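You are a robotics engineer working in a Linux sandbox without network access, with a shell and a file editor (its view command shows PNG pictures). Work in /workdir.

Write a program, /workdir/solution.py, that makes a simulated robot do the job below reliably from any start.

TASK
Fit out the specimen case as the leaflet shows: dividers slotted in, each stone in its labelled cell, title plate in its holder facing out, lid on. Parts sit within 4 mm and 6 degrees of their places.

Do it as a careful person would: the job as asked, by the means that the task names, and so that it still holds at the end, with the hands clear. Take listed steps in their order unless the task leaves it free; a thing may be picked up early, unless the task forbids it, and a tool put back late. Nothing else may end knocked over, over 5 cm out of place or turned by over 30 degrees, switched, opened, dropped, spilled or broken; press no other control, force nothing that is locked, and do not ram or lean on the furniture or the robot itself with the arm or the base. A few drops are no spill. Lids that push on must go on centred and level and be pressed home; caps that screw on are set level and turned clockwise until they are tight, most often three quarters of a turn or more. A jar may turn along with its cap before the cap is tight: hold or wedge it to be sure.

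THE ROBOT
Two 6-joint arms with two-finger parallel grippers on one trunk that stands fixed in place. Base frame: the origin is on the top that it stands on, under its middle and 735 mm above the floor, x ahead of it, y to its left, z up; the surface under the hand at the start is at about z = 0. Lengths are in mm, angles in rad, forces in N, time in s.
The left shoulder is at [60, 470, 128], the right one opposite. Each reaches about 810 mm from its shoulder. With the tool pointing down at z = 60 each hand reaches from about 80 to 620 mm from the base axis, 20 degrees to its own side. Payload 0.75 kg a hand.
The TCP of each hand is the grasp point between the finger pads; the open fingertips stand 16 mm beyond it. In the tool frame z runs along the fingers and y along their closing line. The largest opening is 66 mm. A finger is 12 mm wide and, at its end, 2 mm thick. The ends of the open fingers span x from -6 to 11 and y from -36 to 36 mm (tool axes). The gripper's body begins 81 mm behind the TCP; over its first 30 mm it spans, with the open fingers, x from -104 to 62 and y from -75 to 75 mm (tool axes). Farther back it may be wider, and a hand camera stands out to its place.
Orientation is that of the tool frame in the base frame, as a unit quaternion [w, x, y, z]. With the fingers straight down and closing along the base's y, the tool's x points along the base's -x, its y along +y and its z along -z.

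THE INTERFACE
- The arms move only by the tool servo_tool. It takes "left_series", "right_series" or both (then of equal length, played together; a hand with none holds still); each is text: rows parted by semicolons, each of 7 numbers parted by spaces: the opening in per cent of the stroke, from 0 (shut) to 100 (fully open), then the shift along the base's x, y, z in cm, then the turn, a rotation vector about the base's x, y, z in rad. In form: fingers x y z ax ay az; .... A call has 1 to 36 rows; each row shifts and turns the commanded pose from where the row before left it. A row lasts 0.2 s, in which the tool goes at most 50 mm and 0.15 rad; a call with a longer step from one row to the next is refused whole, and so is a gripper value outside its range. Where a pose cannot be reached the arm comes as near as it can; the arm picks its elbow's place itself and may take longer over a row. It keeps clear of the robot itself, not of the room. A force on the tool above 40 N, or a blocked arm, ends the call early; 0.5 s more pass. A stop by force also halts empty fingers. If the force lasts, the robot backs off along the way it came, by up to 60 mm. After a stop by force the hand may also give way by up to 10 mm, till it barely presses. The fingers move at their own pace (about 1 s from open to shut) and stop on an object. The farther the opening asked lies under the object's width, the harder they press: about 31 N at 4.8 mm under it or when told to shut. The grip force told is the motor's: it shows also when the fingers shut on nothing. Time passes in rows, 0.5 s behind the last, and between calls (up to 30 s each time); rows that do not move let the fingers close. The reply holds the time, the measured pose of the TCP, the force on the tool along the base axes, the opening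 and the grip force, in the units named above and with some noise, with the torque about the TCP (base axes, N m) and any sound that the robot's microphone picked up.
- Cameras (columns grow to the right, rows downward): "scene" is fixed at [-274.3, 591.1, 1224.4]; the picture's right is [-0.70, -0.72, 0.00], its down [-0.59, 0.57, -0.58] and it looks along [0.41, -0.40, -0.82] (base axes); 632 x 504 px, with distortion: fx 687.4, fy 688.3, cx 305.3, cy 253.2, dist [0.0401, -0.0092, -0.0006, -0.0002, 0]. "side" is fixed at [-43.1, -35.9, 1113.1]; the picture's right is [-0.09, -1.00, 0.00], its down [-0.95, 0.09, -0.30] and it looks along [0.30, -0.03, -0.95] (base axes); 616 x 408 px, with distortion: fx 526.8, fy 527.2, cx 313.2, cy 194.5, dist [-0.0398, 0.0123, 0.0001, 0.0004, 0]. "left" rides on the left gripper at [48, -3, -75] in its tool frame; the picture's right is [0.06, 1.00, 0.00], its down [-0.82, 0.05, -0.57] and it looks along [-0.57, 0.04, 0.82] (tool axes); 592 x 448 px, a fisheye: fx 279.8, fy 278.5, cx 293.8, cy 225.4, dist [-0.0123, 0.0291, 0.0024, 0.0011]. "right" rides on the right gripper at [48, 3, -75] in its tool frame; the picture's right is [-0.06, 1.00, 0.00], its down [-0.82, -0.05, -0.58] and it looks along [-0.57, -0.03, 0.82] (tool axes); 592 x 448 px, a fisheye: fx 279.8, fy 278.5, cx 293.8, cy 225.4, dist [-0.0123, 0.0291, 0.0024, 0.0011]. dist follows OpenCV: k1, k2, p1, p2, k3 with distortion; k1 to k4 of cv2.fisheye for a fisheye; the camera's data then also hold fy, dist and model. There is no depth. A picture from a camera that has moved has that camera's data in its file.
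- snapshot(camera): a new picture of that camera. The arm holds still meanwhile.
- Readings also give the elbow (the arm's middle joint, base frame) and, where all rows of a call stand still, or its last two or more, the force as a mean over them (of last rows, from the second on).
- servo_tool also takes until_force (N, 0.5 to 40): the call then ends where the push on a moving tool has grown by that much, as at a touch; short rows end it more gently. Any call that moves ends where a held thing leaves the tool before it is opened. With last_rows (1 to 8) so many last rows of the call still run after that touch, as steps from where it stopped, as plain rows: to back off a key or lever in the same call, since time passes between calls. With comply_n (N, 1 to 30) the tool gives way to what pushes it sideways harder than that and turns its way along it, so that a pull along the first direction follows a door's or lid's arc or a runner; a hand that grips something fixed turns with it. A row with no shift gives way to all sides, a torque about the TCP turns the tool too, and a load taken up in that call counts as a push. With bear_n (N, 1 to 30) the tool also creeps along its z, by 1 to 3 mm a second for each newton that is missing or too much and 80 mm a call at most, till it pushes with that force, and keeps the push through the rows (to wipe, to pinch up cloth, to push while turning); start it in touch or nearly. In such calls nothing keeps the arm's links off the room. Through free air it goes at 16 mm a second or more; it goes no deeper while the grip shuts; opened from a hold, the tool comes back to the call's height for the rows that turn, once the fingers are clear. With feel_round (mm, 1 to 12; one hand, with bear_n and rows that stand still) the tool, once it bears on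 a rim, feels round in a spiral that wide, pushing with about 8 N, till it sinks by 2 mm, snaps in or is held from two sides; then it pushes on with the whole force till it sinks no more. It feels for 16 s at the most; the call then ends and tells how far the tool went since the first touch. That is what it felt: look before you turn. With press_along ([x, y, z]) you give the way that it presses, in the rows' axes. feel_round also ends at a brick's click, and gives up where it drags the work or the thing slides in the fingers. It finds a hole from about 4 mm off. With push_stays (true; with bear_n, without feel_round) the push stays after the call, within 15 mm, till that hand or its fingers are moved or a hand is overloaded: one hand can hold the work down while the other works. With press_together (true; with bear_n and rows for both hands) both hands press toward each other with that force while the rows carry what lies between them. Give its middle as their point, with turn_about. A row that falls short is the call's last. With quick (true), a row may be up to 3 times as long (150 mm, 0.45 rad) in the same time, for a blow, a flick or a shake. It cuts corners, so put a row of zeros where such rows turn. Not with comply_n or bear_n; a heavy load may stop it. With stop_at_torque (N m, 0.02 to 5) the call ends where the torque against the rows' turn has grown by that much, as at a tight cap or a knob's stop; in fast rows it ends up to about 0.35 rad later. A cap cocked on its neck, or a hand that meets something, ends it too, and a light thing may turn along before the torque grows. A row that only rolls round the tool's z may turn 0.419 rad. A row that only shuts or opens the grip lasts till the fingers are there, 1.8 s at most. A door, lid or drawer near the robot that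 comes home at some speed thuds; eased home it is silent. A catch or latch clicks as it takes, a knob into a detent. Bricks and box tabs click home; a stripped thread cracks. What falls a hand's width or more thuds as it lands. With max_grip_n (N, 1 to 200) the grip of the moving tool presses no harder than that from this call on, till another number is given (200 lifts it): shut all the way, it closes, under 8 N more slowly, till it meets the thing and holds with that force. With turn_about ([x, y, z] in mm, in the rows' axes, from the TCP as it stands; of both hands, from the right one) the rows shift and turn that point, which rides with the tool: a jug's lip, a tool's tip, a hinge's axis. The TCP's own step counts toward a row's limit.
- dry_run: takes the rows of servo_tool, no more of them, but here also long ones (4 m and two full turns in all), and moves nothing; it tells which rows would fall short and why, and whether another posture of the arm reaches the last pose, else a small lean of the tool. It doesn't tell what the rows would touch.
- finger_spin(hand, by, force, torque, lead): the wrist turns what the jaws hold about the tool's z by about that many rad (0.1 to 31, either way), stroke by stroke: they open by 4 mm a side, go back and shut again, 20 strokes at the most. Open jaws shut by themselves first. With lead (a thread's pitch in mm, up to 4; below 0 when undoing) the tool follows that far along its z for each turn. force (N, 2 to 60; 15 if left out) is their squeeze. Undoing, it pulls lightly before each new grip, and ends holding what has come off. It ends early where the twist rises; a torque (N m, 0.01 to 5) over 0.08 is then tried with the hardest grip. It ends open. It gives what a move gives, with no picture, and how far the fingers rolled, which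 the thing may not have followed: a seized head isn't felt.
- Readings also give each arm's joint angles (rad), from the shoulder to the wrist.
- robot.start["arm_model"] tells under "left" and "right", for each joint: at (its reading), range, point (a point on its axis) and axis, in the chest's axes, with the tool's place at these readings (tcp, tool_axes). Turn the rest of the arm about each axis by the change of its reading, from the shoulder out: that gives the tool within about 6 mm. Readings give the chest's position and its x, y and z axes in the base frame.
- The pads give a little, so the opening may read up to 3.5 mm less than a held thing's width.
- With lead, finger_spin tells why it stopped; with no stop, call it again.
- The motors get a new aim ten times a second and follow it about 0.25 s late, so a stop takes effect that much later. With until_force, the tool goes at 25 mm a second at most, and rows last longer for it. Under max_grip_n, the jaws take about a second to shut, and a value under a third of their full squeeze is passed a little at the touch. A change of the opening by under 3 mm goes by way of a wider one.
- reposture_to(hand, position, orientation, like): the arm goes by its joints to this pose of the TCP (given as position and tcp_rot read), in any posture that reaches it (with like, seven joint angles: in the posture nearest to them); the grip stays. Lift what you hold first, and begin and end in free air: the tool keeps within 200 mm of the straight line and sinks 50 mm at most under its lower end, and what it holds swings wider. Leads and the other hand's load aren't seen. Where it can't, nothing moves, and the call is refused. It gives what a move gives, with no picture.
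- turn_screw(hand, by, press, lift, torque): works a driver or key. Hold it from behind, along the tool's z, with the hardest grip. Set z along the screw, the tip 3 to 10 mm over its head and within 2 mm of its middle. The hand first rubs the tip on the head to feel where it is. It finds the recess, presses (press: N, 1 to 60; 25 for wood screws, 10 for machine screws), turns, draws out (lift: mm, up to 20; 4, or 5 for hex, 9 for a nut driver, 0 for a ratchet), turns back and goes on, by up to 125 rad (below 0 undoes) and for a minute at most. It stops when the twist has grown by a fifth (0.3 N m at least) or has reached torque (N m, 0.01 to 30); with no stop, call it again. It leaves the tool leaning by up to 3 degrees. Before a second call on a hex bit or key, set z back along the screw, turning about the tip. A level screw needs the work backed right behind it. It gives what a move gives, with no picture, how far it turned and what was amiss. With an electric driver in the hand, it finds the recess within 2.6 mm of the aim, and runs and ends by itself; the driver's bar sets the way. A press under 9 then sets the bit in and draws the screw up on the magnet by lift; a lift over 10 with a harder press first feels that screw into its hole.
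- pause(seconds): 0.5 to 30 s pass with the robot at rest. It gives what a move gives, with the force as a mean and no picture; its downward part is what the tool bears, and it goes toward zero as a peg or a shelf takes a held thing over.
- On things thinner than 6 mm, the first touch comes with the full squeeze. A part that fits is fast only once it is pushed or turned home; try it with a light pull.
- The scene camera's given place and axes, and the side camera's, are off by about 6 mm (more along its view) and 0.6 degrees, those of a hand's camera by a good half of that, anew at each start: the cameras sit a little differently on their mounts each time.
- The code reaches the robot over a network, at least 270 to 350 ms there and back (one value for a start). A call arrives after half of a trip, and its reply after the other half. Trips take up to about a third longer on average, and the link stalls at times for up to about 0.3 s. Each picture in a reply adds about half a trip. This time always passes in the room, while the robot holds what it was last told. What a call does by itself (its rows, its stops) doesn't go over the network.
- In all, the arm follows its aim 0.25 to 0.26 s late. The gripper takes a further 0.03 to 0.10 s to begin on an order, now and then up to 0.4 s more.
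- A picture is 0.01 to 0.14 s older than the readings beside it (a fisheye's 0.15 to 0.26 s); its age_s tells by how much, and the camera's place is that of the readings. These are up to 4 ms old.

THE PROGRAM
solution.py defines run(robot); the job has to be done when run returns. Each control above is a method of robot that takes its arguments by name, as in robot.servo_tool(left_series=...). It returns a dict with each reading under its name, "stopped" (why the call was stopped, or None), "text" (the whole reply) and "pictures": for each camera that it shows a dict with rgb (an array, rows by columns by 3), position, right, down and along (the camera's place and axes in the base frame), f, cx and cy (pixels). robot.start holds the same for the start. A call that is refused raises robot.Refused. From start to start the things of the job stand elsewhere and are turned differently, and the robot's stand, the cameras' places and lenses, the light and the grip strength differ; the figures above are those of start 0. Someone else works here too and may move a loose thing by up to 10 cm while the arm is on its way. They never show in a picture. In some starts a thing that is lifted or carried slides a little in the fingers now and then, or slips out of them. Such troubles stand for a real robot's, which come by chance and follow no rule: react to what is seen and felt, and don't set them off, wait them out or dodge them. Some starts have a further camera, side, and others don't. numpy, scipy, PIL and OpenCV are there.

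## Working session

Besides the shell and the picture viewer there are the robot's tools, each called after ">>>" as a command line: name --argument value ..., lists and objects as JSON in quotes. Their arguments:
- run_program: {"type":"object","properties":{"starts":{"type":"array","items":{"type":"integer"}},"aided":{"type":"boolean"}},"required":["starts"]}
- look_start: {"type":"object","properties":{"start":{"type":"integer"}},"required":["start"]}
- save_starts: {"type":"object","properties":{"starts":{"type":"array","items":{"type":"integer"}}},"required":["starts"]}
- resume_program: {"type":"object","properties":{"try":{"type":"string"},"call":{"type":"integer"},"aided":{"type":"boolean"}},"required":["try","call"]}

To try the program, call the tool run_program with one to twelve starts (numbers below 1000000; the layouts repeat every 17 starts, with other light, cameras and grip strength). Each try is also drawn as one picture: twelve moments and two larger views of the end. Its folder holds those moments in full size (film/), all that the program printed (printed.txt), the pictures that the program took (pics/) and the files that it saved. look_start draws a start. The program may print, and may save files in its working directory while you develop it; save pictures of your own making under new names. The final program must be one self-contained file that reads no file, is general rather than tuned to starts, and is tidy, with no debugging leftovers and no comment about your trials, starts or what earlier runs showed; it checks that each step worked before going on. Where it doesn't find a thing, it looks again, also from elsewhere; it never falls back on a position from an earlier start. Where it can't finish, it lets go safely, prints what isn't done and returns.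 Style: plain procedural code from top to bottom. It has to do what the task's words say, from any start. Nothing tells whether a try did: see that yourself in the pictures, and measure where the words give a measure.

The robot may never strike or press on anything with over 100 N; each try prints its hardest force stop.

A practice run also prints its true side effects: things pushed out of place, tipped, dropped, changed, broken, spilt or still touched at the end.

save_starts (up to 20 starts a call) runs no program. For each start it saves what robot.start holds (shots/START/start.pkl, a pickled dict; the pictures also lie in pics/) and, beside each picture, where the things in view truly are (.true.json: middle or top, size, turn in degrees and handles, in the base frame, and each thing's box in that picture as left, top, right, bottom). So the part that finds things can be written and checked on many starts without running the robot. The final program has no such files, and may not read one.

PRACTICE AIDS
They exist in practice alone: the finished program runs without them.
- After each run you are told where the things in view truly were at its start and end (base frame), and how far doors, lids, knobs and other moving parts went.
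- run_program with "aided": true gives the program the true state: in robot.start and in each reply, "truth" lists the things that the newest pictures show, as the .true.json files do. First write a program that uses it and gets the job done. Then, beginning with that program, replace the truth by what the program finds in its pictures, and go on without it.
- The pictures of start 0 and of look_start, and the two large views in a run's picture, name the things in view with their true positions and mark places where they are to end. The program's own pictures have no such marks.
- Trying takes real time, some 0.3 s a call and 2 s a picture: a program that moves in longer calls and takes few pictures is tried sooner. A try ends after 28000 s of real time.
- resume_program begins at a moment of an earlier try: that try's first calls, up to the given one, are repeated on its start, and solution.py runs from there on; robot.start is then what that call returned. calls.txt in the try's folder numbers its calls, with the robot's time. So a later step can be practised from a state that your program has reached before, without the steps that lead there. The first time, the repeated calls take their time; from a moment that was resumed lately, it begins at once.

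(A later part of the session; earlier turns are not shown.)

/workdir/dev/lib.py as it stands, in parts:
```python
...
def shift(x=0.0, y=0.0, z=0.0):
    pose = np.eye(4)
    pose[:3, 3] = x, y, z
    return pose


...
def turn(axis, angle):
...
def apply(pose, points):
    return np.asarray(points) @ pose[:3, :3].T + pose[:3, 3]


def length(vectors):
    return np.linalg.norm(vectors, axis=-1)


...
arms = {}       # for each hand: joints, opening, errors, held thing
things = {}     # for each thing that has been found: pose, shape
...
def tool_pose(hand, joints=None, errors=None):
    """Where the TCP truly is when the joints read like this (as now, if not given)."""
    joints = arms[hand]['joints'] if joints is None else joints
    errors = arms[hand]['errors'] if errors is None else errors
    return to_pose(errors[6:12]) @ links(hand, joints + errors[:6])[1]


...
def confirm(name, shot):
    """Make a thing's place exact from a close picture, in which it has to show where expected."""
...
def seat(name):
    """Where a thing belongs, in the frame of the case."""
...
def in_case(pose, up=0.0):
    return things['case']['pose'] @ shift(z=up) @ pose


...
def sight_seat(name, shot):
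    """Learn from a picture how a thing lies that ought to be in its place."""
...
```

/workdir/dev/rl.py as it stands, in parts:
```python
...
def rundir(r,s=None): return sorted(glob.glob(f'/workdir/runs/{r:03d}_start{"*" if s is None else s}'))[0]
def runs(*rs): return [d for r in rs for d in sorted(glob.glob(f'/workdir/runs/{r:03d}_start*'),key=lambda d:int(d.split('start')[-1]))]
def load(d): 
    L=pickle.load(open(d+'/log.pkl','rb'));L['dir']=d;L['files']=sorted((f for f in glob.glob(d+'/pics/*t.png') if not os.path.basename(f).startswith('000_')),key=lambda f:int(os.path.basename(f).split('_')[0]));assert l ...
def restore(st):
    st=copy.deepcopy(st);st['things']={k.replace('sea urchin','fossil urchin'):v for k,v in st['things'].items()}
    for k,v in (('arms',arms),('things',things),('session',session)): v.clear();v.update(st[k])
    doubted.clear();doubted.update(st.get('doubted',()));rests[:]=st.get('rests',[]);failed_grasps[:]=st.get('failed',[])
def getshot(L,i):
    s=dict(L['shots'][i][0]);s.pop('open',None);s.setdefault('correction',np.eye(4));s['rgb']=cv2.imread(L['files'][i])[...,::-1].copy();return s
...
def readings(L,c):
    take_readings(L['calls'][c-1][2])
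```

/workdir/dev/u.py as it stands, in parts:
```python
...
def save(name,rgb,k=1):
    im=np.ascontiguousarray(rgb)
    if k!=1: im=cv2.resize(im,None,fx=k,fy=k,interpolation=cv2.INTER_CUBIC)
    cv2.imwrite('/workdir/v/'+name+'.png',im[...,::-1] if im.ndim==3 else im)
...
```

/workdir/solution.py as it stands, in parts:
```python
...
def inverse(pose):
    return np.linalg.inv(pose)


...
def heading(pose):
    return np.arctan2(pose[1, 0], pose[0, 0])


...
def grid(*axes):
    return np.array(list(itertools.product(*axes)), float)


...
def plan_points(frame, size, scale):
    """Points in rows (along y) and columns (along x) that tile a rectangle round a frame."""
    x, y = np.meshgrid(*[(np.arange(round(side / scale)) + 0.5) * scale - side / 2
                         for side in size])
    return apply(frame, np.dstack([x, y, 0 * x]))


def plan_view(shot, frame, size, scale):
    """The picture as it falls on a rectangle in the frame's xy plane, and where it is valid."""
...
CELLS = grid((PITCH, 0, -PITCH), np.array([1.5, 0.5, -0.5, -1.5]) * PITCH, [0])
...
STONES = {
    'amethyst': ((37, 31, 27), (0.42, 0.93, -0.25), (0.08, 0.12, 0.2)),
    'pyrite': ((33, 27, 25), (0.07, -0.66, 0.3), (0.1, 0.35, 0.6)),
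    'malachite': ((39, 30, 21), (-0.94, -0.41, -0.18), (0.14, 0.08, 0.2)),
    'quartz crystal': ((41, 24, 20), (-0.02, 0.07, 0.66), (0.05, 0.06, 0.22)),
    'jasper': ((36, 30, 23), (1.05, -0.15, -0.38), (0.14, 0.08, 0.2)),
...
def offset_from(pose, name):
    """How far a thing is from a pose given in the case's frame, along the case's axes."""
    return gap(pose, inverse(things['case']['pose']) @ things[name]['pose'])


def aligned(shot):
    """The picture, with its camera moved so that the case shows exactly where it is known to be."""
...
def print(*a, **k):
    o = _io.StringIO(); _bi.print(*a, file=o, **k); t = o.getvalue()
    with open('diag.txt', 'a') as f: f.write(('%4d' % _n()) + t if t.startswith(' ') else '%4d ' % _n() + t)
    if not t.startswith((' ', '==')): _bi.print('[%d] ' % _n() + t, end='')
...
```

>>> run_program --starts '[210,213,214,215,217,218,207,212]' --aided true

```text
start 210: the program ran to its end; ended at 1302 s after 491 calls; force stops 0; side effects: none; picture: runs/023_start210/film.png
truly, at the start (base frame, mm): specimen case middle [353.0, 90.0, 35.0], turned -5.0 degrees; short divider middle [470.0, -250.0, 22.0], turned -90.0 degrees; short divider middle [430.0, -250.0, 22.0], turned -90.0 degrees; short divider middle [390.0, -250.0, 22.0], turned -90.0 degrees; long divider middle [200.0, 345.0, 22.0], turned -90.0 degrees; long divider middle [255.0, 345.0, 22.0], turned -90.0 degrees; amethyst cluster middle [256.0, -66.0, 23.0], turned -161.0 degrees; pyrite cube middle [324.0, -144.0, 22.0], turned 43.0 degrees; malachite pebble middle [106.0, 65.0, 11.0], turned -10.0 degrees; quartz crystal middle [265.0, -437.0, 10.0], turned 156.0 degrees; jasper pebble middle [404.0, -92.0, 21.0], turned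 -1.0 degrees; fossil ammonite middle [195.0, -206.0, 17.0], turned 121.0 degrees; sodalite stone middle [328.0, -210.0, 22.0], turned -168.0 degrees; sulphur lump middle [67.0, 159.0, 13.0], turned -162.0 degrees; obsidian stone middle [175.0, 43.0, 20.0], turned -22.0 degrees; rose quartz middle [127.0, -325.0, 13.0], turned 151.0 degrees
truly, at the end (base frame, mm): specimen case middle [360.0, 52.0, 35.0], turned -6.0 degrees; short divider middle [298.0, 62.0, 32.0], turned -96.0 degrees; short divider middle [422.0, 49.0, 32.0], turned 84.0 degrees; short divider middle [360.0, 55.0, 32.0], turned -96.0 degrees; long divider middle [357.0, 24.0, 32.0], turned 174.0 degrees; long divider middle [363.0, 86.0, 32.0], turned 174.0 degrees; amethyst cluster middle [274.0, 125.0, 33.0], turned -178.0 degrees; pyrite cube middle [336.0, 116.0, 32.0], turned 176.0 degrees; malachite pebble middle [398.0, 113.0, 30.0], turned 88.0 degrees; quartz crystal middle [459.0, 102.0, 29.0], turned -96.0 degrees; jasper pebble middle [266.0, 65.0, 31.0], turned 83.0 degrees; fossil ammonite middle [329.0, 58.0, 27.0], turned 103.0 degrees; sodalite stone middle [390.0, 54.0, 32.0], turned -91.0 degrees; sulphur lump middle [451.0, 45.0, 32.0], turned 161.0 degrees; obsidian stone middle [262.0, 5.0, 30.0], turned -88.0 degrees; rose quartz middle [322.0, -5.0, 32.0], turned 2.0 degrees
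[379] beside mast ammonite right [inf inf inf inf inf inf inf inf] [ 50. -57.   9.]

start 213: the program ran to its end; ended at 1219 s after 464 calls; force stops 0; side effects: none; picture: runs/023_start213/film.png
truly, at the start (base frame, mm): specimen case middle [397.0, 50.0, 35.0], turned -90.0 degrees; short divider middle [520.0, -250.0, 22.0], turned -90.0 degrees; short divider middle [480.0, -250.0, 22.0], turned -90.0 degrees; short divider middle [440.0, -250.0, 22.0], turned -90.0 degrees; long divider middle [250.0, 345.0, 22.0], turned -90.0 degrees; long divider middle [305.0, 345.0, 22.0], turned -90.0 degrees; amethyst cluster middle [206.0, -29.0, 18.0], turned -178.0 degrees; pyrite cube middle [341.0, -118.0, 22.0], turned -36.0 degrees; malachite pebble middle [211.0, -287.0, 17.0], turned -22.0 degrees; quartz crystal middle [285.0, -205.0, 19.0], turned -136.0 degrees; jasper pebble middle [393.0, -451.0, 12.0], turned 157.0 degrees; fossil ammonite middle [171.0, -365.0, 8.0], turned 159.0 degrees; sodalite stone middle [161.0, 23.0, 13.0], turned -43.0 degrees; sulphur lump middle [172.0, 131.0, 13.0], turned 34.0 degrees; obsidian stone middle [94.0, -147.0, 11.0], turned -166.0 degrees; rose quartz middle [640.0, -268.0, 13.0], turned 137.0 degrees
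truly, at the end (base frame, mm): specimen case middle [397.0, 50.0, 35.0], turned -90.0 degrees; short divider middle [400.0, -12.0, 32.0], turned 0.0 degrees; short divider middle [400.0, 50.0, 32.0], turned 180.0 degrees; short divider middle [400.0, 112.0, 32.0], turned 0.0 degrees; long divider middle [431.0, 50.0, 32.0], turned 90.0 degrees; long divider middle [369.0, 50.0, 32.0], turned -90.0 degrees; amethyst cluster middle [458.0, 150.0, 33.0], turned -80.0 degrees; pyrite cube middle [460.0, 80.0, 32.0], turned -86.0 degrees; malachite pebble middle [461.0, 20.0, 30.0], turned 42.0 degrees; quartz crystal middle [460.0, -48.0, 29.0], turned -91.0 degrees; jasper pebble middle [398.0, 143.0, 31.0], turned -91.0 degrees; fossil ammonite middle [395.0, 80.0, 27.0], turned 111.0 degrees; sodalite stone middle [399.0, 20.0, 32.0], turned -15.0 degrees; sulphur lump middle [398.0, -44.0, 32.0], turned 83.0 degrees; obsidian stone middle [336.0, 143.0, 30.0], turned 180.0 degrees; rose quartz middle [338.0, 80.0, 32.0], turned 170.0 degrees
[355] sulphur: the fingers did not close on the sulphur

start 214: the program ran to its end; ended at 1173 s after 455 calls; force stops 0; side effects: none; picture: runs/023_start214/film.png
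truly, at the start (base frame, mm): specimen case middle [397.0, 50.0, 35.0], turned -90.0 degrees; short divider middle [520.0, -250.0, 22.0], turned -90.0 degrees; short divider middle [480.0, -250.0, 22.0], turned -90.0 degrees; short divider middle [440.0, -250.0, 22.0], turned -90.0 degrees; long divider middle [250.0, 345.0, 22.0], turned -90.0 degrees; long divider middle [305.0, 345.0, 22.0], turned -90.0 degrees; amethyst cluster middle [119.0, -278.0, 14.0], turned -149.0 degrees; pyrite cube middle [184.0, -339.0, 13.0], turned 156.0 degrees; malachite pebble middle [190.0, 63.0, 11.0], turned -145.0 degrees; quartz crystal middle [144.0, -100.0, 10.0], turned 161.0 degrees; jasper pebble middle [258.0, -450.0, 12.0], turned 49.0 degrees; fossil ammonite middle [151.0, -38.0, 8.0], turned 72.0 degrees; sodalite stone middle [378.0, -210.0, 22.0], turned -168.0 degrees; sulphur lump middle [367.0, -141.0, 22.0], turned -101.0 degrees; obsidian stone middle [249.0, -231.0, 20.0], turned 173.0 degrees; rose quartz middle [353.0, -468.0, 13.0], turned -109.0 degrees
truly, at the end (base frame, mm): specimen case middle [397.0, 50.0, 35.0], turned -90.0 degrees; short divider middle [400.0, -12.0, 32.0], turned 0.0 degrees; short divider middle [400.0, 112.0, 32.0], turned 0.0 degrees; short divider middle [400.0, 50.0, 32.0], turned -180.0 degrees; long divider middle [431.0, 50.0, 32.0], turned 90.0 degrees; long divider middle [369.0, 50.0, 32.0], turned -90.0 degrees; amethyst cluster middle [460.0, 141.0, 33.0], turned -83.0 degrees; pyrite cube middle [460.0, 82.0, 32.0], turned 93.0 degrees; malachite pebble middle [459.0, 19.0, 30.0], turned 151.0 degrees; quartz crystal middle [462.0, -47.0, 29.0], turned -92.0 degrees; jasper pebble middle [398.0, 141.0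, 31.0], turned 93.0 degrees; fossil ammonite middle [397.0, 82.0, 27.0], turned 120.0 degrees; sodalite stone middle [400.0, 17.0, 32.0], turned -152.0 degrees; sulphur lump middle [401.0, -43.0, 32.0], turned 159.0 degrees; obsidian stone middle [337.0, 142.0, 30.0], turned -173.0 degrees; rose quartz middle [338.0, 85.0, 32.0], turned 127.0 degrees
[97] first long divider: the first long divider does not go into its slots
[318] beside mast ammonite left [inf inf inf inf inf inf inf inf] [43. 58.  9.]
[319] test the left arm has no free way
[408] fossil urchin: the fossil urchin has slipped out of the fingers

start 215: the program ran to its end; ended at 1287 s after 497 calls; force stops 0; side effects: none; picture: runs/023_start215/film.png
truly, at the start (base frame, mm): specimen case middle [397.0, 50.0, 35.0], turned -90.0 degrees; short divider middle [520.0, -250.0, 22.0], turned -90.0 degrees; short divider middle [480.0, -250.0, 22.0], turned -90.0 degrees; short divider middle [440.0, -250.0, 22.0], turned -90.0 degrees; long divider middle [250.0, 345.0, 22.0], turned -90.0 degrees; long divider middle [305.0, 345.0, 22.0], turned -90.0 degrees; amethyst cluster middle [64.0, -229.0, 14.0], turned -177.0 degrees; pyrite cube middle [143.0, -13.0, 13.0], turned 34.0 degrees; malachite pebble middle [244.0, 74.0, 20.0], turned -149.0 degrees; quartz crystal middle [626.0, -202.0, 10.0], turned 90.0 degrees; jasper pebble middle [618.0, -276.0, 12.0], turned 142.0 degrees; fossil ammonite middle [383.0, -150.0, 17.0], turned -160.0 degrees; sodalite stone middle [378.0, -210.0, 22.0], turned -168.0 degrees; sulphur lump middle [112.0, -99.0, 13.0], turned -12.0 degrees; obsidian stone middle [147.0, -359.0, 11.0], turned -15.0 degrees; rose quartz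 middle [306.0, -437.0, 13.0], turned -110.0 degrees
truly, at the end (base frame, mm): specimen case middle [441.0, 25.0, 35.0], turned -89.0 degrees; short divider middle [445.0, -37.0, 32.0], turned 1.0 degrees; short divider middle [443.0, 87.0, 32.0], turned 1.0 degrees; short divider middle [444.0, 25.0, 32.0], turned -179.0 degrees; long divider middle [413.0, 25.0, 32.0], turned 91.0 degrees; long divider middle [475.0, 26.0, 32.0], turned 91.0 degrees; amethyst cluster middle [504.0, 115.0, 33.0], turned -84.0 degrees; pyrite cube middle [503.0, 57.0, 32.0], turned -178.0 degrees; malachite pebble middle [506.0, -5.0, 30.0], turned -141.0 degrees; quartz crystal middle [506.0, -73.0, 29.0], turned -22.0 degrees; jasper pebble middle [441.0, 119.0, 31.0], turned -89.0 degrees; fossil ammonite middle [441.0, 56.0, 27.0], turned 141.0 degrees; sodalite stone middle [442.0, -9.0, 32.0], turned -166.0 degrees; sulphur lump middle [445.0, -67.0, 32.0], turned -80.0 degrees; obsidian stone middle [379.0, 118.0, 30.0], turned 3.0 degrees; rose quartz middle [378.0, 55.0, 32.0], turned 3.0 degrees
[92] first long divider: the case is not where it was
[355] sodalite: the sodalite has slipped out of the fingers

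start 217: the program ran to its end; ended at 1149 s after 429 calls; force stops 0; side effects: none; picture: runs/023_start217/film.png
truly, at the start (base frame, mm): specimen case middle [397.0, 50.0, 35.0], turned -90.0 degrees; short divider middle [520.0, -250.0, 22.0], turned -90.0 degrees; short divider middle [480.0, -250.0, 22.0], turned -90.0 degrees; short divider middle [440.0, -250.0, 22.0], turned -90.0 degrees; long divider middle [250.0, 345.0, 22.0], turned -90.0 degrees; long divider middle [305.0, 345.0, 22.0], turned -90.0 degrees; amethyst cluster middle [382.0, -363.0, 23.0], turned -159.0 degrees; pyrite cube middle [324.0, -123.0, 22.0], turned -128.0 degrees; malachite pebble middle [261.0, -172.0, 20.0], turned 5.0 degrees; quartz crystal middle [181.0, 183.0, 10.0], turned 84.0 degrees; jasper pebble middle [173.0, -359.0, 12.0], turned 116.0 degrees; fossil ammonite middle [281.0, -340.0, 17.0], turned 44.0 degrees; sodalite stone middle [181.0, -250.0, 13.0], turned 82.0 degrees; sulphur lump middle [324.0, -203.0, 22.0], turned 56.0 degrees; obsidian stone middle [566.0, -262.0, 11.0], turned 64.0 degrees; rose quartz middle [421.0, -468.0, 13.0], turned 69.0 degrees
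truly, at the end (base frame, mm): specimen case middle [397.0, 50.0, 35.0], turned -90.0 degrees; short divider middle [400.0, -12.0, 32.0], turned 0.0 degrees; short divider middle [400.0, 112.0, 32.0], turned 0.0 degrees; short divider middle [400.0, 50.0, 32.0], turned 180.0 degrees; long divider middle [431.0, 50.0, 32.0], turned 90.0 degrees; long divider middle [369.0, 50.0, 32.0], turned -90.0 degrees; amethyst cluster middle [461.0, 140.0, 33.0], turned -90.0 degrees; pyrite cube middle [460.0, 80.0, 32.0], turned 179.0 degrees; malachite pebble middle [460.0, 19.0, 30.0], turned 93.0 degrees; quartz crystal middle [459.0, -42.0, 29.0], turned 89.0 degrees; jasper pebble middle [400.0, 143.0, 31.0], turned -91.0 degrees; fossil ammonite middle [400.0, 81.0, 27.0], turned 122.0 degrees; sodalite stone middle [399.0, 21.0, 32.0], turned -105.0 degrees; sulphur lump middle [397.0, -46.0, 32.0], turned 98.0 degrees; obsidian stone middle [338.0, 144.0, 30.0], turned -172.0 degrees; rose quartz middle [337.0, 81.0, 32.0], turned 128.0 degrees

start 218: the program ran to its end; ended at 1142 s after 444 calls; force stops 0; side effects: none; picture: runs/023_start218/film.png
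truly, at the start (base frame, mm): specimen case middle [397.0, 50.0, 35.0], turned -90.0 degrees; short divider middle [520.0, -250.0, 22.0], turned -90.0 degrees; short divider middle [480.0, -250.0, 22.0], turned -90.0 degrees; short divider middle [440.0, -250.0, 22.0], turned -90.0 degrees; long divider middle [250.0, 345.0, 22.0], turned -90.0 degrees; long divider middle [305.0, 345.0, 22.0], turned -90.0 degrees; amethyst cluster middle [373.0, -442.0, 14.0], turned 40.0 degrees; pyrite cube middle [400.0, -281.0, 22.0], turned 72.0 degrees; malachite pebble middle [141.0, -31.0, 11.0], turned -4.0 degrees; quartz crystal middle [160.0, -203.0, 10.0], turned 146.0 degrees; jasper pebble middle [317.0, -200.0, 21.0], turned 139.0 degrees; fossil ammonite middle [386.0, -207.0, 17.0], turned 129.0 degrees; sodalite stone middle [158.0, -310.0, 13.0], turned 11.0 degrees; sulphur lump middle [282.0, -137.0, 22.0], turned 104.0 degrees; obsidian stone middle [150.0, -131.0, 11.0], turned -114.0 degrees; rose quartz middle [288.0, -449.0, 13.0], turned -115.0 degrees
truly, at the end (base frame, mm): specimen case middle [397.0, 50.0, 35.0], turned -90.0 degrees; short divider middle [400.0, -12.0, 32.0], turned 0.0 degrees; short divider middle [400.0, 112.0, 32.0], turned 0.0 degrees; short divider middle [400.0, 50.0, 32.0], turned 0.0 degrees; long divider middle [431.0, 50.0, 32.0], turned 90.0 degrees; long divider middle [369.0, 50.0, 32.0], turned -90.0 degrees; amethyst cluster middle [460.0, 144.0, 33.0], turned -86.0 degrees; pyrite cube middle [460.0, 79.0, 32.0], turned 180.0 degrees; malachite pebble middle [461.0, 18.0, 30.0], turned 153.0 degrees; quartz crystal middle [461.0, -38.0, 29.0], turned 89.0 degrees; jasper pebble middle [397.0, 143.0,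 31.0], turned 86.0 degrees; fossil ammonite middle [399.0, 80.0, 27.0], turned -156.0 degrees; sodalite stone middle [400.0, 19.0, 32.0], turned -108.0 degrees; sulphur lump middle [398.0, -44.0, 32.0], turned 93.0 degrees; obsidian stone middle [338.0, 141.0, 30.0], turned 118.0 degrees; rose quartz middle [336.0, 82.0, 32.0], turned 112.0 degrees
[317] beside mast ammonite right [inf inf inf inf inf inf inf inf] [ 31. -64.   9.]
[342] sodalite: the fingers did not close on the sodalite

start 207: the program ran to its end; ended at 1102 s after 414 calls; force stops 0; side effects: none; picture: runs/023_start207/film.png
truly, at the start (base frame, mm): specimen case middle [402.0, -115.0, 35.0], turned -4.0 degrees; short divider middle [520.0, -350.0, 22.0], turned -90.0 degrees; short divider middle [480.0, -350.0, 22.0], turned -90.0 degrees; short divider middle [440.0, -350.0, 22.0], turned -90.0 degrees; long divider middle [250.0, 245.0, 22.0], turned -90.0 degrees; long divider middle [305.0, 245.0, 22.0], turned -90.0 degrees; amethyst cluster middle [179.0, -185.0, 14.0], turned -31.0 degrees; pyrite cube middle [207.0, -448.0, 17.0], turned -119.0 degrees; malachite pebble middle [150.0, -114.0, 11.0], turned -108.0 degrees; quartz crystal middle [164.0, 49.0, 10.0], turned -40.0 degrees; jasper pebble middle [389.0, -412.0, 21.0], turned -149.0 degrees; fossil ammonite middle [214.0, -380.0, 15.0], turned -111.0 degrees; sodalite stone middle [159.0, -334.0, 13.0], turned -92.0 degrees; sulphur lump middle [579.0, -376.0, 13.0], turned -62.0 degrees; obsidian stone middle [366.0, -539.0, 11.0], turned 165.0 degrees; rose quartz middle [392.0, -266.0, 22.0], turned 72.0 degrees
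truly, at the end (base frame, mm): specimen case middle [402.0, -115.0, 35.0], turned -4.0 degrees; short divider middle [340.0, -108.0, 32.0], turned -94.0 degrees; short divider middle [402.0, -112.0, 32.0], turned -94.0 degrees; short divider middle [464.0, -116.0, 32.0], turned -94.0 degrees; long divider middle [400.0, -143.0, 32.0], turned 176.0 degrees; long divider middle [404.0, -81.0, 32.0], turned -4.0 degrees; amethyst cluster middle [312.0, -44.0, 33.0], turned 3.0 degrees; pyrite cube middle [373.0, -60.0, 32.0], turned 137.0 degrees; malachite pebble middle [437.0, -53.0, 30.0], turned 84.0 degrees; quartz crystal middle [499.0, -58.0, 29.0], turned -115.0 degrees; jasper pebble middle [311.0, -105.0, 31.0], turned -138.0 degrees; fossil ammonite middle [369.0, -112.0, 27.0], turned -101.0 degrees; sodalite stone middle [432.0, -115.0, 32.0], turned -9.0 degrees; sulphur lump middle [495.0, -119.0, 32.0], turned 0.0 degrees; obsidian stone middle [308.0, -169.0, 30.0], turned -132.0 degrees; rose quartz middle [368.0, -173.0, 32.0], turned 99.0 degrees
[149] first short divider: the first short divider does not go into its slots
[258] beside mast quartz crystal right [inf inf inf inf inf inf inf inf] [ 70. -19.  11.]
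[299] beside mast ammonite right [inf inf inf inf inf inf inf inf] [  2. -72.   9.]

start 212: the program ran to its end; ended at 1047 s after 412 calls; force stops 0; side effects: none; picture: runs/023_start212/film.png
truly, at the start (base frame, mm): specimen case middle [397.0, -50.0, 35.0], turned -90.0 degrees; short divider middle [520.0, -350.0, 22.0], turned -90.0 degrees; short divider middle [480.0, -350.0, 22.0], turned -90.0 degrees; short divider middle [440.0, -350.0, 22.0], turned -90.0 degrees; long divider middle [250.0, 245.0, 22.0], turned -90.0 degrees; long divider middle [305.0, 245.0, 22.0], turned -90.0 degrees; amethyst cluster middle [137.0, -112.0, 14.0], turned -102.0 degrees; pyrite cube middle [446.0, -228.0, 22.0], turned -86.0 degrees; malachite pebble middle [100.0, -282.0, 11.0], turned -83.0 degrees; quartz crystal middle [207.0, -271.0, 10.0], turned -95.0 degrees; jasper pebble middle [231.0, -547.0, 12.0], turned -37.0 degrees; fossil ammonite middle [161.0, -187.0, 8.0], turned -60.0 degrees; sodalite stone middle [378.0, -310.0, 22.0], turned -168.0 degrees; sulphur lump middle [248.0, -11.0, 22.0], turned -172.0 degrees; obsidian stone middle [399.0, -378.0, 20.0], turned 32.0 degrees; rose quartz middle [676.0, -310.0, 13.0], turned 4.0 degrees
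truly, at the end (base frame, mm): specimen case middle [397.0, -50.0, 35.0], turned -90.0 degrees; short divider middle [401.0, -50.0, 32.0], turned 0.0 degrees; short divider middle [401.0, 12.0, 32.0], turned 0.0 degrees; short divider middle [400.0, -112.0, 32.0], turned 0.0 degrees; long divider middle [431.0, -50.0, 32.0], turned 90.0 degrees; long divider middle [369.0, -50.0, 32.0], turned 90.0 degrees; amethyst cluster middle [463.0, 41.0, 33.0], turned -95.0 degrees; pyrite cube middle [459.0, -22.0, 32.0], turned -135.0 degrees; malachite pebble middle [461.0, -81.0, 30.0], turned 5.0 degrees; quartz crystal middle [460.0, -145.0, 29.0], turned -90.0 degrees; jasper pebble middle [401.0, 43.0, 31.0], turned -91.0 degrees; fossil ammonite middle [400.0, -18.0, 27.0], turned -105.0 degrees; sodalite stone middle [397.0, -84.0, 32.0], turned 162.0 degrees; sulphur lump middle [398.0, -142.0, 32.0], turned 103.0 degrees; obsidian stone middle [336.0, 42.0, 30.0], turned 29.0 degrees; rose quartz middle [337.0, -20.0, 32.0], turned -2.0 degrees
[287] beside mast ammonite right [inf inf inf inf inf inf inf inf] [ 67. -23.   9.]
[365] fossil urchin: the fossil urchin is not where it was
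```

```bash
cd /workdir/dev; export OMP_NUM_THREADS=1; cp ../solution_021.py ../solution.py; cat > a1.py <<'E'
from rl import *
TN={'amethyst':'amethyst cluster','pyrite':'pyrite cube','malachite':'malachite pebble','quartz crystal':'quartz crystal','jasper':'jasper pebble','ammonite':'fossil ammonite','sodalite':'sodalite stone','sulphur':'sulphur lump','obsidian':'obsidian stone','rose quartz':'rose quartz'}
def tru(L,call,name):
    for t in L['calls'][call-1][2].get('truth') or []:
        if t['name']==name: return t
if __name__=='__main__':
  L=load(rundir(23,213));r=L['calls'][300][2];print([k for k in r]);
  s,st=L['shots'][80];print(L['calls'][s['call']-1][2]['truth'])
  print([ (c[0],len(c[2].get('truth') or [])) for c in L['calls'][300:320]])
E
python a1.py
```

```text
['stopped', 'text', 'clock', 'left_position', 'left_tcp_rot', 'left_wrist_force', 'left_wrist_torque', 'left_gripper_width', 'left_grip_force', 'left_joint angles', 'left_elbow', 'right_position', 'right_tcp_rot', 'right_wrist_force', 'right_wrist_torque', 'right_gripper_width', 'right_grip_force', 'right_joint angles', 'right_elbow', "left joints allow a turn about the tool's z of", 'chest position', 'chest axes', 'truth']
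[{'name': 'specimen case', 'centre': [397.0, 50.0, 35.0], 'size': [266.0, 211.0, 52.0], 'yaw': -90.0, 'tilt': 0, 'foot_top_z': [9.0, 61.0]}, {'name': 'short divider', 'centre': [400.0, -12.0, 32.0], 'size': [191.0, 4.0, 26.0], 'yaw': 0.0, 'tilt': 0, 'foot_top_z': [19.0, 45.0]}, {'name': 'short divider', 'centre': [400.0, 50.0, 32.0], 'size': [191.0, 4.0, 26.0], 'yaw': 180.0, 'tilt': 0, 'foot_top_z': [19.0, 45.0]}, {'name': 'short divider', 'centre': [400.0, 112.0, 32.0], 'size': [191.0, 4.0, 26.0], 'yaw': 0.0, 'tilt': 0, 'foot_top_z': [19.0, 45.0]}, {'name': 'long divider', 'centre': [431.0, 50.0, 32.0], 'size': [253.0, 4.0, 26.0], 'yaw': 90.0, 'tilt': 0, 'foot_top_z': [19.0, 45.0]}, {'name': 'long divider', 'centre': [369.0, 50.0, 32.0], 'size': [253.0, 4.0, 26.0], 'yaw': -90.0, 'tilt': 0, 'foot_top_z': [19.0, 45.0]}, {'name': 'amethyst cluster', 'centre': [459.0, 150.0, 33.0], 'size': [36.0, 30.0, 27.0], 'yaw': -80.0, 'tilt': 0, 'foot_top_z': [19.0, 46.0]}, {'name': 'pyrite cube', 'centre': [461.0, 80.0, 32.0], 'size': [26.0, 24.0, 25.0], 'yaw': -86.0, 'tilt': 0, 'foot_top_z': [19.0, 44.0]}, {'name': 'malachite pebble', 'centre': [461.0, 20.0, 30.0], 'size': [38.0, 29.0, 21.0], 'yaw': 42.0, 'tilt': 0, 'foot_top_z': [19.0, 40.0]}, {'name': 'quartz crystal', 'centre': [285.0, -205.0, 19.0], 'size': [43.0, 23.0, 20.0], 'yaw': -136.0, 'tilt': 0, 'foot_top_z': [9.0, 29.0]}, {'name': 'jasper pebble', 'centre': [393.0, -451.0, 12.0], 'size': [34.0, 28.0, 23.0], 'yaw': 157.0, 'tilt': 0, 'foot_top_z': [0.0, 23.0]}, {'name': 'fossil ammonite', 'centre': [171.0, -365.0, 8.0], 'size': [38.0, 37.0, 16.0], 'yaw': 159.0, 'tilt': 0, 'foot_top_z': [0.0, 17.0]}, {'name': 'sodalite stone', 'centre': [161.0, 23.0, 13.0], 'size': [35.0, 30.0, 25.0], 'yaw': -43.0, 'tilt': 0, 'foot_top_z': [0.0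, 25.0]}, {'name': 'sulphur lump', 'centre': [172.0, 131.0, 13.0], 'size': [33.0, 30.0, 26.0], 'yaw': 34.0, 'tilt': 0, 'foot_top_z': [0.0, 26.0]}, {'name': 'obsidian stone', 'centre': [94.0, -147.0, 11.0], 'size': [38.0, 27.0, 22.0], 'yaw': -166.0, 'tilt': 0, 'foot_top_z': [0.0, 22.0]}, {'name': 'rose quartz', 'centre': [640.0, -268.0, 13.0], 'size': [32.0, 30.0, 25.0], 'yaw': 137.0, 'tilt': 0, 'foot_top_z': [0.0, 25.0]}]
[('servo_tool', 16), ('snapshot', 16), ('servo_tool', 16), ('snapshot', 16), ('servo_tool', 16), ('servo_tool', 16), ('servo_tool', 16), ('servo_tool', 16), ('servo_tool', 16), ('servo_tool', 16), ('servo_tool', 16), ('servo_tool', 16), ('servo_tool', 16), ('servo_tool', 16), ('snapshot', 16), ('servo_tool', 16), ('servo_tool', 16), ('servo_tool', 16), ('servo_tool', 16), ('servo_tool', 16)]
```

```bash
cd /workdir/dev; export OMP_NUM_THREADS=1; cat > a2.py <<'E'
from a1 import *
import sys
def truecase(L,call):
    t=tru(L,call,'specimen case');R=turn('z',np.radians(t['yaw']+90));return shift(*t['centre'][:2],19.4)@R@shift(3.1)
rows=[]
for d in runs(*map(int,sys.argv[1:])):
    L=load(d);S=L['shots']
    for i,(s,st) in enumerate(S[:-1]):
        h=s['hand'];name=st['arms'][h]['held']
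        if name not in TN or S[i+1][1]['arms'][h]['held']: continue
        post=S[i+1][0]['call'];j=i-1;restore(S[j][1]);pre=getshot(L,j)
        try: confirm(name,pre)
        except Trouble: continue
        T=lambda c:np.array(tru(L,c,TN[name])['centre'])
        prepose=things[name]['pose'];ptool=tool_pose(h)
        def flat(tool):
            y=tool[:3,1]*(1,1,0);y/=length(y);return np.array([np.cross(y,(0,0,-1)),y,(0,0,1)])
        e_pre=flat(ptool)@(T(pre['call'])-prepose[:3,3])
        restore(st);tool=tool_pose(h);F=flat(tool)
        e_hand=F@(T(s['call'])-things[name]['pose'][:3,3])
        C=truecase(L,post);aim=apply(C,seat(name)[:3,3])
        case_err=F@(in_case(seat(name))[:3,3]-aim)
        readings(L,post-3);e_arm=F@((tool_pose(h)@arms[h]['in_hand'])[:3,3]-in_case(seat(name))[:3,3])
        rel_=[F@(T(c)-aim) for c in (post-3,post-2,post-1)]
        restore(S[i+1][1]);sh=getshot(L,i+1);sight_seat(name,sh);est=F@(things[name]['pose'][:3,3]-in_case(seat(name))[:3,3])
        yaw=np.radians(tru(L,post,TN[name])['yaw']);B=turn('z',yaw)[:3,:3].T@F.T
        tilt=np.degrees(np.arcsin(tool[2,0]))
        rows.append(dict(d=d,name=name,i=i,pre=e_pre,hand=e_hand,case=case_err,arm=e_arm,rel=rel_,est=est,B=B,tilt=tilt,F=F,C=C))
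pickle.dump(rows,open('a2.pkl','wb'))
A=lambda k:np.array([r[k] for r in rows])
for k in ('pre','hand','case','arm'): print(k,'mean',A(k).mean(0),'sd',A(k).std(0))
for k in range(3): print('rel',k,A('rel')[:,k].mean(0),A('rel')[:,k].std(0))
print('release move',(A('rel')[:,2]-A('rel')[:,0]).std(0),'est err',(A('est')-A('rel')[:,2]).mean(0),(A('est')-A('rel')[:,2]).std(0))
for n in TN:
    R=[r for r in rows if r['name']==n]
    f=lambda g:np.array([(r['B']@g(r))[:2] for r in R])
    print('%-15s'%n,len(R),'body frame: pre',f(lambda r:r['pre']).mean(0),f(lambda r:r['pre']).std(0),'final',f(lambda r:r['rel'][2]).mean(0),f(lambda r:r['rel'][2]).std(0),'est',f(lambda r:r['rel'][2]-r['est']).mean(0),f(lambda r:r['rel'][2]-r['est']).std(0))
for r in rows:
    if length(r['rel'][2][:2])>3.2: print(r['d'][-3:],r['name'],r['i'],'tilt %.0f'%r['tilt'],'pre',r['pre'][:2].round(1),'hand',r['hand'].round(1),'arm',r['arm'].round(1),'rel',r['rel'][0].round(1),r['rel'][1][:2].round(1),r['rel'][2][:2].round(1),'est',r['est'][:2].round(1))
E
python a2.py 23 | grep -v "^   "
```

```text
pre mean [-0.46  0.01  0.46] sd [2.84 2.78 0.79]
hand mean [ 0.1  -0.11 -0.08] sd [2.94 2.9  1.11]
case mean [ 0.17  0.03 -0.02] sd [2.59 2.9  0.32]
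arm mean [-0.02 -0.08  3.52] sd [1.02 0.92 2.98]
rel 0 [ 0.34 -0.18  3.41] [1.89 1.24 3.17]
rel 1 [-0.11 -0.08 -0.1 ] [2.35 1.39 0.24]
rel 2 [-0.1  -0.09 -0.1 ] [2.32 1.37 0.24]
release move [1.84 0.81 3.2 ] est err [-1.31 -0.06  0.11] [2.21 1.39 0.36]
amethyst        8 body frame: pre [-0.13  1.22] [2.7 3.7] final [0.15 0.53] [3.32 1.09] est [-1.02  1.38] [0.67 1.07]
pyrite          8 body frame: pre [2.58 0.49] [1.74 3.22] final [0.08 2.23] [2.32 2.8 ] est [0.97 1.22] [0.7  0.46]
malachite       8 body frame: pre [0.21 0.46] [2.61 2.59] final [0.47 0.47] [0.68 0.54] est [ 0.9  -0.81] [2.31 1.12]
quartz crystal  8 body frame: pre [3.71 0.35] [2.7  2.79] final [ 2.94 -0.57] [1.7  1.93] est [4.56 0.58] [3.54 1.69]
jasper          8 body frame: pre [1.04 0.46] [2.33 1.61] final [-0.38  0.78] [1.31 0.97] est [0.1  0.18] [1.6  0.76]
ammonite        8 body frame: pre [1.45 0.03] [2.18 2.43] final [0.27 0.5 ] [0.93 1.7 ] est [-0.16 -0.91] [1.07 1.28]
sodalite        8 body frame: pre [-2.26  0.13] [2.19 2.19] final [-0.86  1.43] [1.7  1.59] est [-1.01  1.13] [1.07 0.45]
sulphur         8 body frame: pre [-0.73 -0.05] [2.42 2.44] final [-0.58  0.41] [1.34 0.88] est [ 1.03 -0.74] [1.7  1.61]
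obsidian        8 body frame: pre [1.61 0.26] [1.71 2.29] final [-1.    0.27] [0.95 1.03] est [ 2.31 -0.35] [1.94 1.21]
rose quartz     8 body frame: pre [ 1.14 -1.78] [2.12 2.37] final [ 0.01 -0.77] [1.32 1.21] est [-0.28 -1.16] [1.68 0.9 ]
207 pyrite 78 tilt 12 pre [7.5 0.4] hand [ 4.1 -4.9  5.7] arm [-0.9 -0.7  3.7] rel [ 2.3 -2.7  9.1] [-10.7  -1.8] [-10.7  -1.8] est [-10.3  -0.8]
210 quartz crystal 119 tilt 0 pre [ 0.1 -4.2] hand [ 3.3 -5.7 -0.1] arm [ 0.9 -1.8 -0.1] rel [ 3.5 -0.2 -0.4] [ 3.5 -0.2] [ 3.5 -0.2] est [-1.9  1.5]
210 sodalite 129 tilt -24 pre [-6.  -0.8] hand [-2.8 -5.5 -0. ] arm [-1.4  0.4  3. ] rel [-4.7 -0.1  3.1] [-4.7  0.9] [-4.7  0.9] est [-5.6  2.5]
212 pyrite 76 tilt -13 pre [ 5.2 -5.3] hand [ 0.9 -5.7 -0.9] arm [0.3 0.4 3.2] rel [ 3.2 -1.   3.1] [ 3.2 -1. ] [ 3.2 -1. ] est [1.9 0.7]
212 sodalite 93 tilt 0 pre [-2.8 -5.1] hand [-4.5 -3.9  0.4] arm [ 0.8 -1.8  1. ] rel [ 1.5 -3.   0.1] [ 1.5 -3. ] [ 1.5 -3. ] est [ 2.3 -1.8]
213 amethyst 72 tilt -0 pre [-3.2 -4.8] hand [-1.5  1.9  3.4] arm [-0.9  0.2  6.7] rel [ 1.  -0.5 10.1] [-7.   1.6] [-7.   1.6] est [-4.9  2.6]
213 quartz crystal 82 tilt -12 pre [3.4 2.7] hand [ 0.7  1.9 -0.2] arm [-0.3 -0.1  0.7] rel [ 5.  -0.5 -0.4] [5.  0.5] [5.  0.5] est [-1.8  1.7]
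213 ammonite 90 tilt 0 pre [1.5 2.6] hand [ 0.6  4.5 -0.2] arm [1.5 2.  6.5] rel [2.5 1.1 6.6] [3.2 1.8] [3.2 1.8] est [2.2 1.8]
214 quartz crystal 86 tilt -12 pre [5.8 2.3] hand [ 2.8  1.1 -2.2] arm [0.2 0.1 5.8] rel [ 5.  -0.5  5.6] [ 4.  -1.5] [ 4.  -1.5] est [-3.  -0.5]
214 rose quartz 106 tilt -24 pre [ 0.2 -1.7] hand [-3.3  0.5 -1.8] arm [-1.6 -2.   8.9] rel [-2.7 -3.8  7.1] [-3.1 -2.9] [-3.1 -2.9] est [-1.9 -1.4]
215 amethyst 78 tilt -12 pre [-1.2  2.5] hand [-1.8 -0.4 -0.2] arm [-2.1 -0.2  1.7] rel [-5.1  2.1  2.1] [-5.1  2.1] [-4.1  1.1] est [-4.4 -0.8]
215 quartz crystal 87 tilt -36 pre [-3.9 -1.7] hand [-1.3  0.6 -0.3] arm [-1.1 -1.9 11.8] rel [-2.5 -1.3 11.6] [-3.  -5.4] [-3.  -5.4] est [-4. -8.]
215 sodalite 109 tilt -12 pre [-2.  -3.6] hand [ 0.9 -1.7 -0.4] arm [ 0.7 -1.2  1.1] rel [ 1.8 -3.7  1.1] [ 2.6 -3.1] [ 2.6 -3.1] est [ 2.5 -1.4]
217 amethyst 72 tilt 0 pre [-1.3  2.3] hand [ 1.  -1.6  0.7] arm [-0.5 -0.8 -0.3] rel [-2.   0.5  0.1] [-3.   1.5] [-3.   1.5] est [-3.3 -0.5]
217 sulphur 96 tilt 0 pre [-1.2  0.5] hand [-1.   1.8 -0.7] arm [1.8 0.4 6.3] rel [2.  1.5 5.6] [3.  1.5] [3.  1.5] est [2.3 1. ]
218 quartz crystal 83 tilt 12 pre [ 5.9 -0.4] hand [ 7.3 -1.8 -0.2] arm [0.4 0.1 4.8] rel [5.  0.4 4.6] [5.  0.4] [5.  0.4] est [-5.2 -0.8]
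```

```bash
cd /workdir/dev; export OMP_NUM_THREADS=1; sed -n '/^def look(/,/^def [a-z_]*(.*):$/p;/^def plan_view/,/^def /p;/^def hidden/,/^def /p' ../solution.py; cat > a3.py <<'E'
from a1 import *
import sys
data=[]
def truecase(L,call):
    t=tru(L,call,'specimen case');R=turn('z',np.radians(t['yaw']+90));return shift(*t['centre'][:2],19.4)@R@shift(3.1)
for d in runs(*map(int,sys.argv[1:])):
    L=load(d);S=L['shots']
    for i,(s,st) in enumerate(S[:-1]):
        h=s['hand'];name=st['arms'][h]['held']
        if name not in STONES or S[i+1][1]['arms'][h]['held'] or S[i+1][0]['hand']!=h: continue
        restore(S[i+1][1]);sh=getshot(L,i+1);post=sh['call']
        if length(offset_from(seat(name),name)[:2])>10: continue
        try: sh=aligned(sh)
        except Trouble: continue
        t=name in TN and L['calls'][post-1][2].get('truth') and tru(L,post,TN[name])
        if t:
            C=truecase(L,post);t=np.r_[apply(inverse(C),np.array(t['centre']))[:2],np.radians(t['yaw'])-heading(C)]
        sh.pop('open',None)
        data.append(dict(tag=d[-3:],name=name,shot=sh,st=S[i+1][1],true=t if t is not False else None))
pickle.dump(data,open('a3_%s.pkl'%sys.argv[1],'wb'))
cols={}
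for r in data:
    restore(r['st']);n=r['name'];cell=CELLS[list(STONES).index(n)]
    F=in_case(shift(*cell+(0,0,STONES[n][0][2]/2)))
    im=plan_view(r['shot'],F,(64,64),.4)[0];im=np.uint8(255*(im/255).clip(0,1)**.6)
    if r['true'] is not None:
        P=plan_points(F,(64,64),.4);q=apply(inverse(things['case']['pose']),P.reshape(-1,3))[:,:2]
        k=np.unravel_index(length(q-r['true'][:2]).argmin(),P.shape[:2]);cv2.drawMarker(im,(int(k[1]),int(k[0])),(0,255,255),0,9)
    cols.setdefault(r['tag'],{})[n]=im
u.save('a',u.grid([c.get(n,np.zeros((160,160,3),np.uint8)) for c in cols.values() for n in STONES],12))
E
python a3.py 23 | grep -v "^   "
```

```text
def plan_view(shot, frame, size, scale):
    """The picture as it falls on a rectangle in the frame's xy plane, and where it is valid."""
    columns, rows = (round(side / scale) for side in size)
    coarse = 4 if columns % 4 == rows % 4 == 0 and columns > 200 else 1
    pixels = project(shot, plan_points(inverse(camera_pose(shot)) @ frame, size, scale * coarse))
    pixels = cv2.resize(np.float32(pixels), (columns, rows))
    valid = sample(open_view(shot), pixels, cv2.INTER_NEAREST) > 0
    return sample(shot['rgb'], pixels).astype(np.float32), valid


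def behind(eye, points, boxes, shrink):
def hidden(eye, points, skip=()):
    """Which points of the room a known thing hides from the eye."""
    blocked = behind(eye, points, FIXTURES, 0)
    for name, thing in things.items():
        if name not in skip and name not in doubted:
            back = inverse(thing['pose'])
            blocked |= behind(apply(back, eye), apply(back, points), thing['shape']['screens'], 0.3)
    return blocked


def view_pose(hand, target, bearing, slant, distance):
def look(hand, points, eye, skip=()):
    """Photograph some points from as near to the wished place as the arm can safely get."""
    points, other = np.atleast_2d(points), OTHER[hand]
    target, busy = points.mean(axis=0), bool(arms[other]['held'])
    arms[hand]['opening'] = 0 if arms[hand]['held'] else FULL_OPENING
    choices = grid(np.radians(range(0, 360, 15)), np.radians(range(-10, 70, 10)))
    tools = np.vstack([view_pose(hand, target, *choices.T, length(eye - target) * factor)
                       for factor in (1, 1.25, 1.6, 2)])
    joints = joints_for(hand, tools)
    reachable = joint_margin(joints) > 0.02
    joints, eyes = joints[reachable], (tools @ CAMERA_MOUNT[hand])[reachable, :3, 3]
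    cost = length(eyes - eye) + 8 * np.abs(joints - arms[hand]['joints']).sum(axis=1)
    views = []
    for index in np.argsort(cost):
        if len(views) < 25 and clearance(hand, joints[index], other_arm=busy)[0] > 24:
            unseen = hidden(eyes[index], points, skip)
            unseen |= busy & behind_arm(other, eyes[index], points)
            views.append((cost[index] + 400 * unseen.mean(), index))
    for _, index in sorted(views)[:6]:
        if not busy and behind_arm(other, eyes[index], points).any():
            rest(other)
        if not busy or free_path(hand, joints[index]) is not None:
            travel(hand, joints[index])
            return photograph(hand)
    raise Trouble(f'the {hand} camera cannot get a view')


# --------------------------------------------------------------------------
# The shapes of the job's things
# --------------------------------------------------------------------------

def edges(*corners, closed=False, piece=12, ink=False):
```

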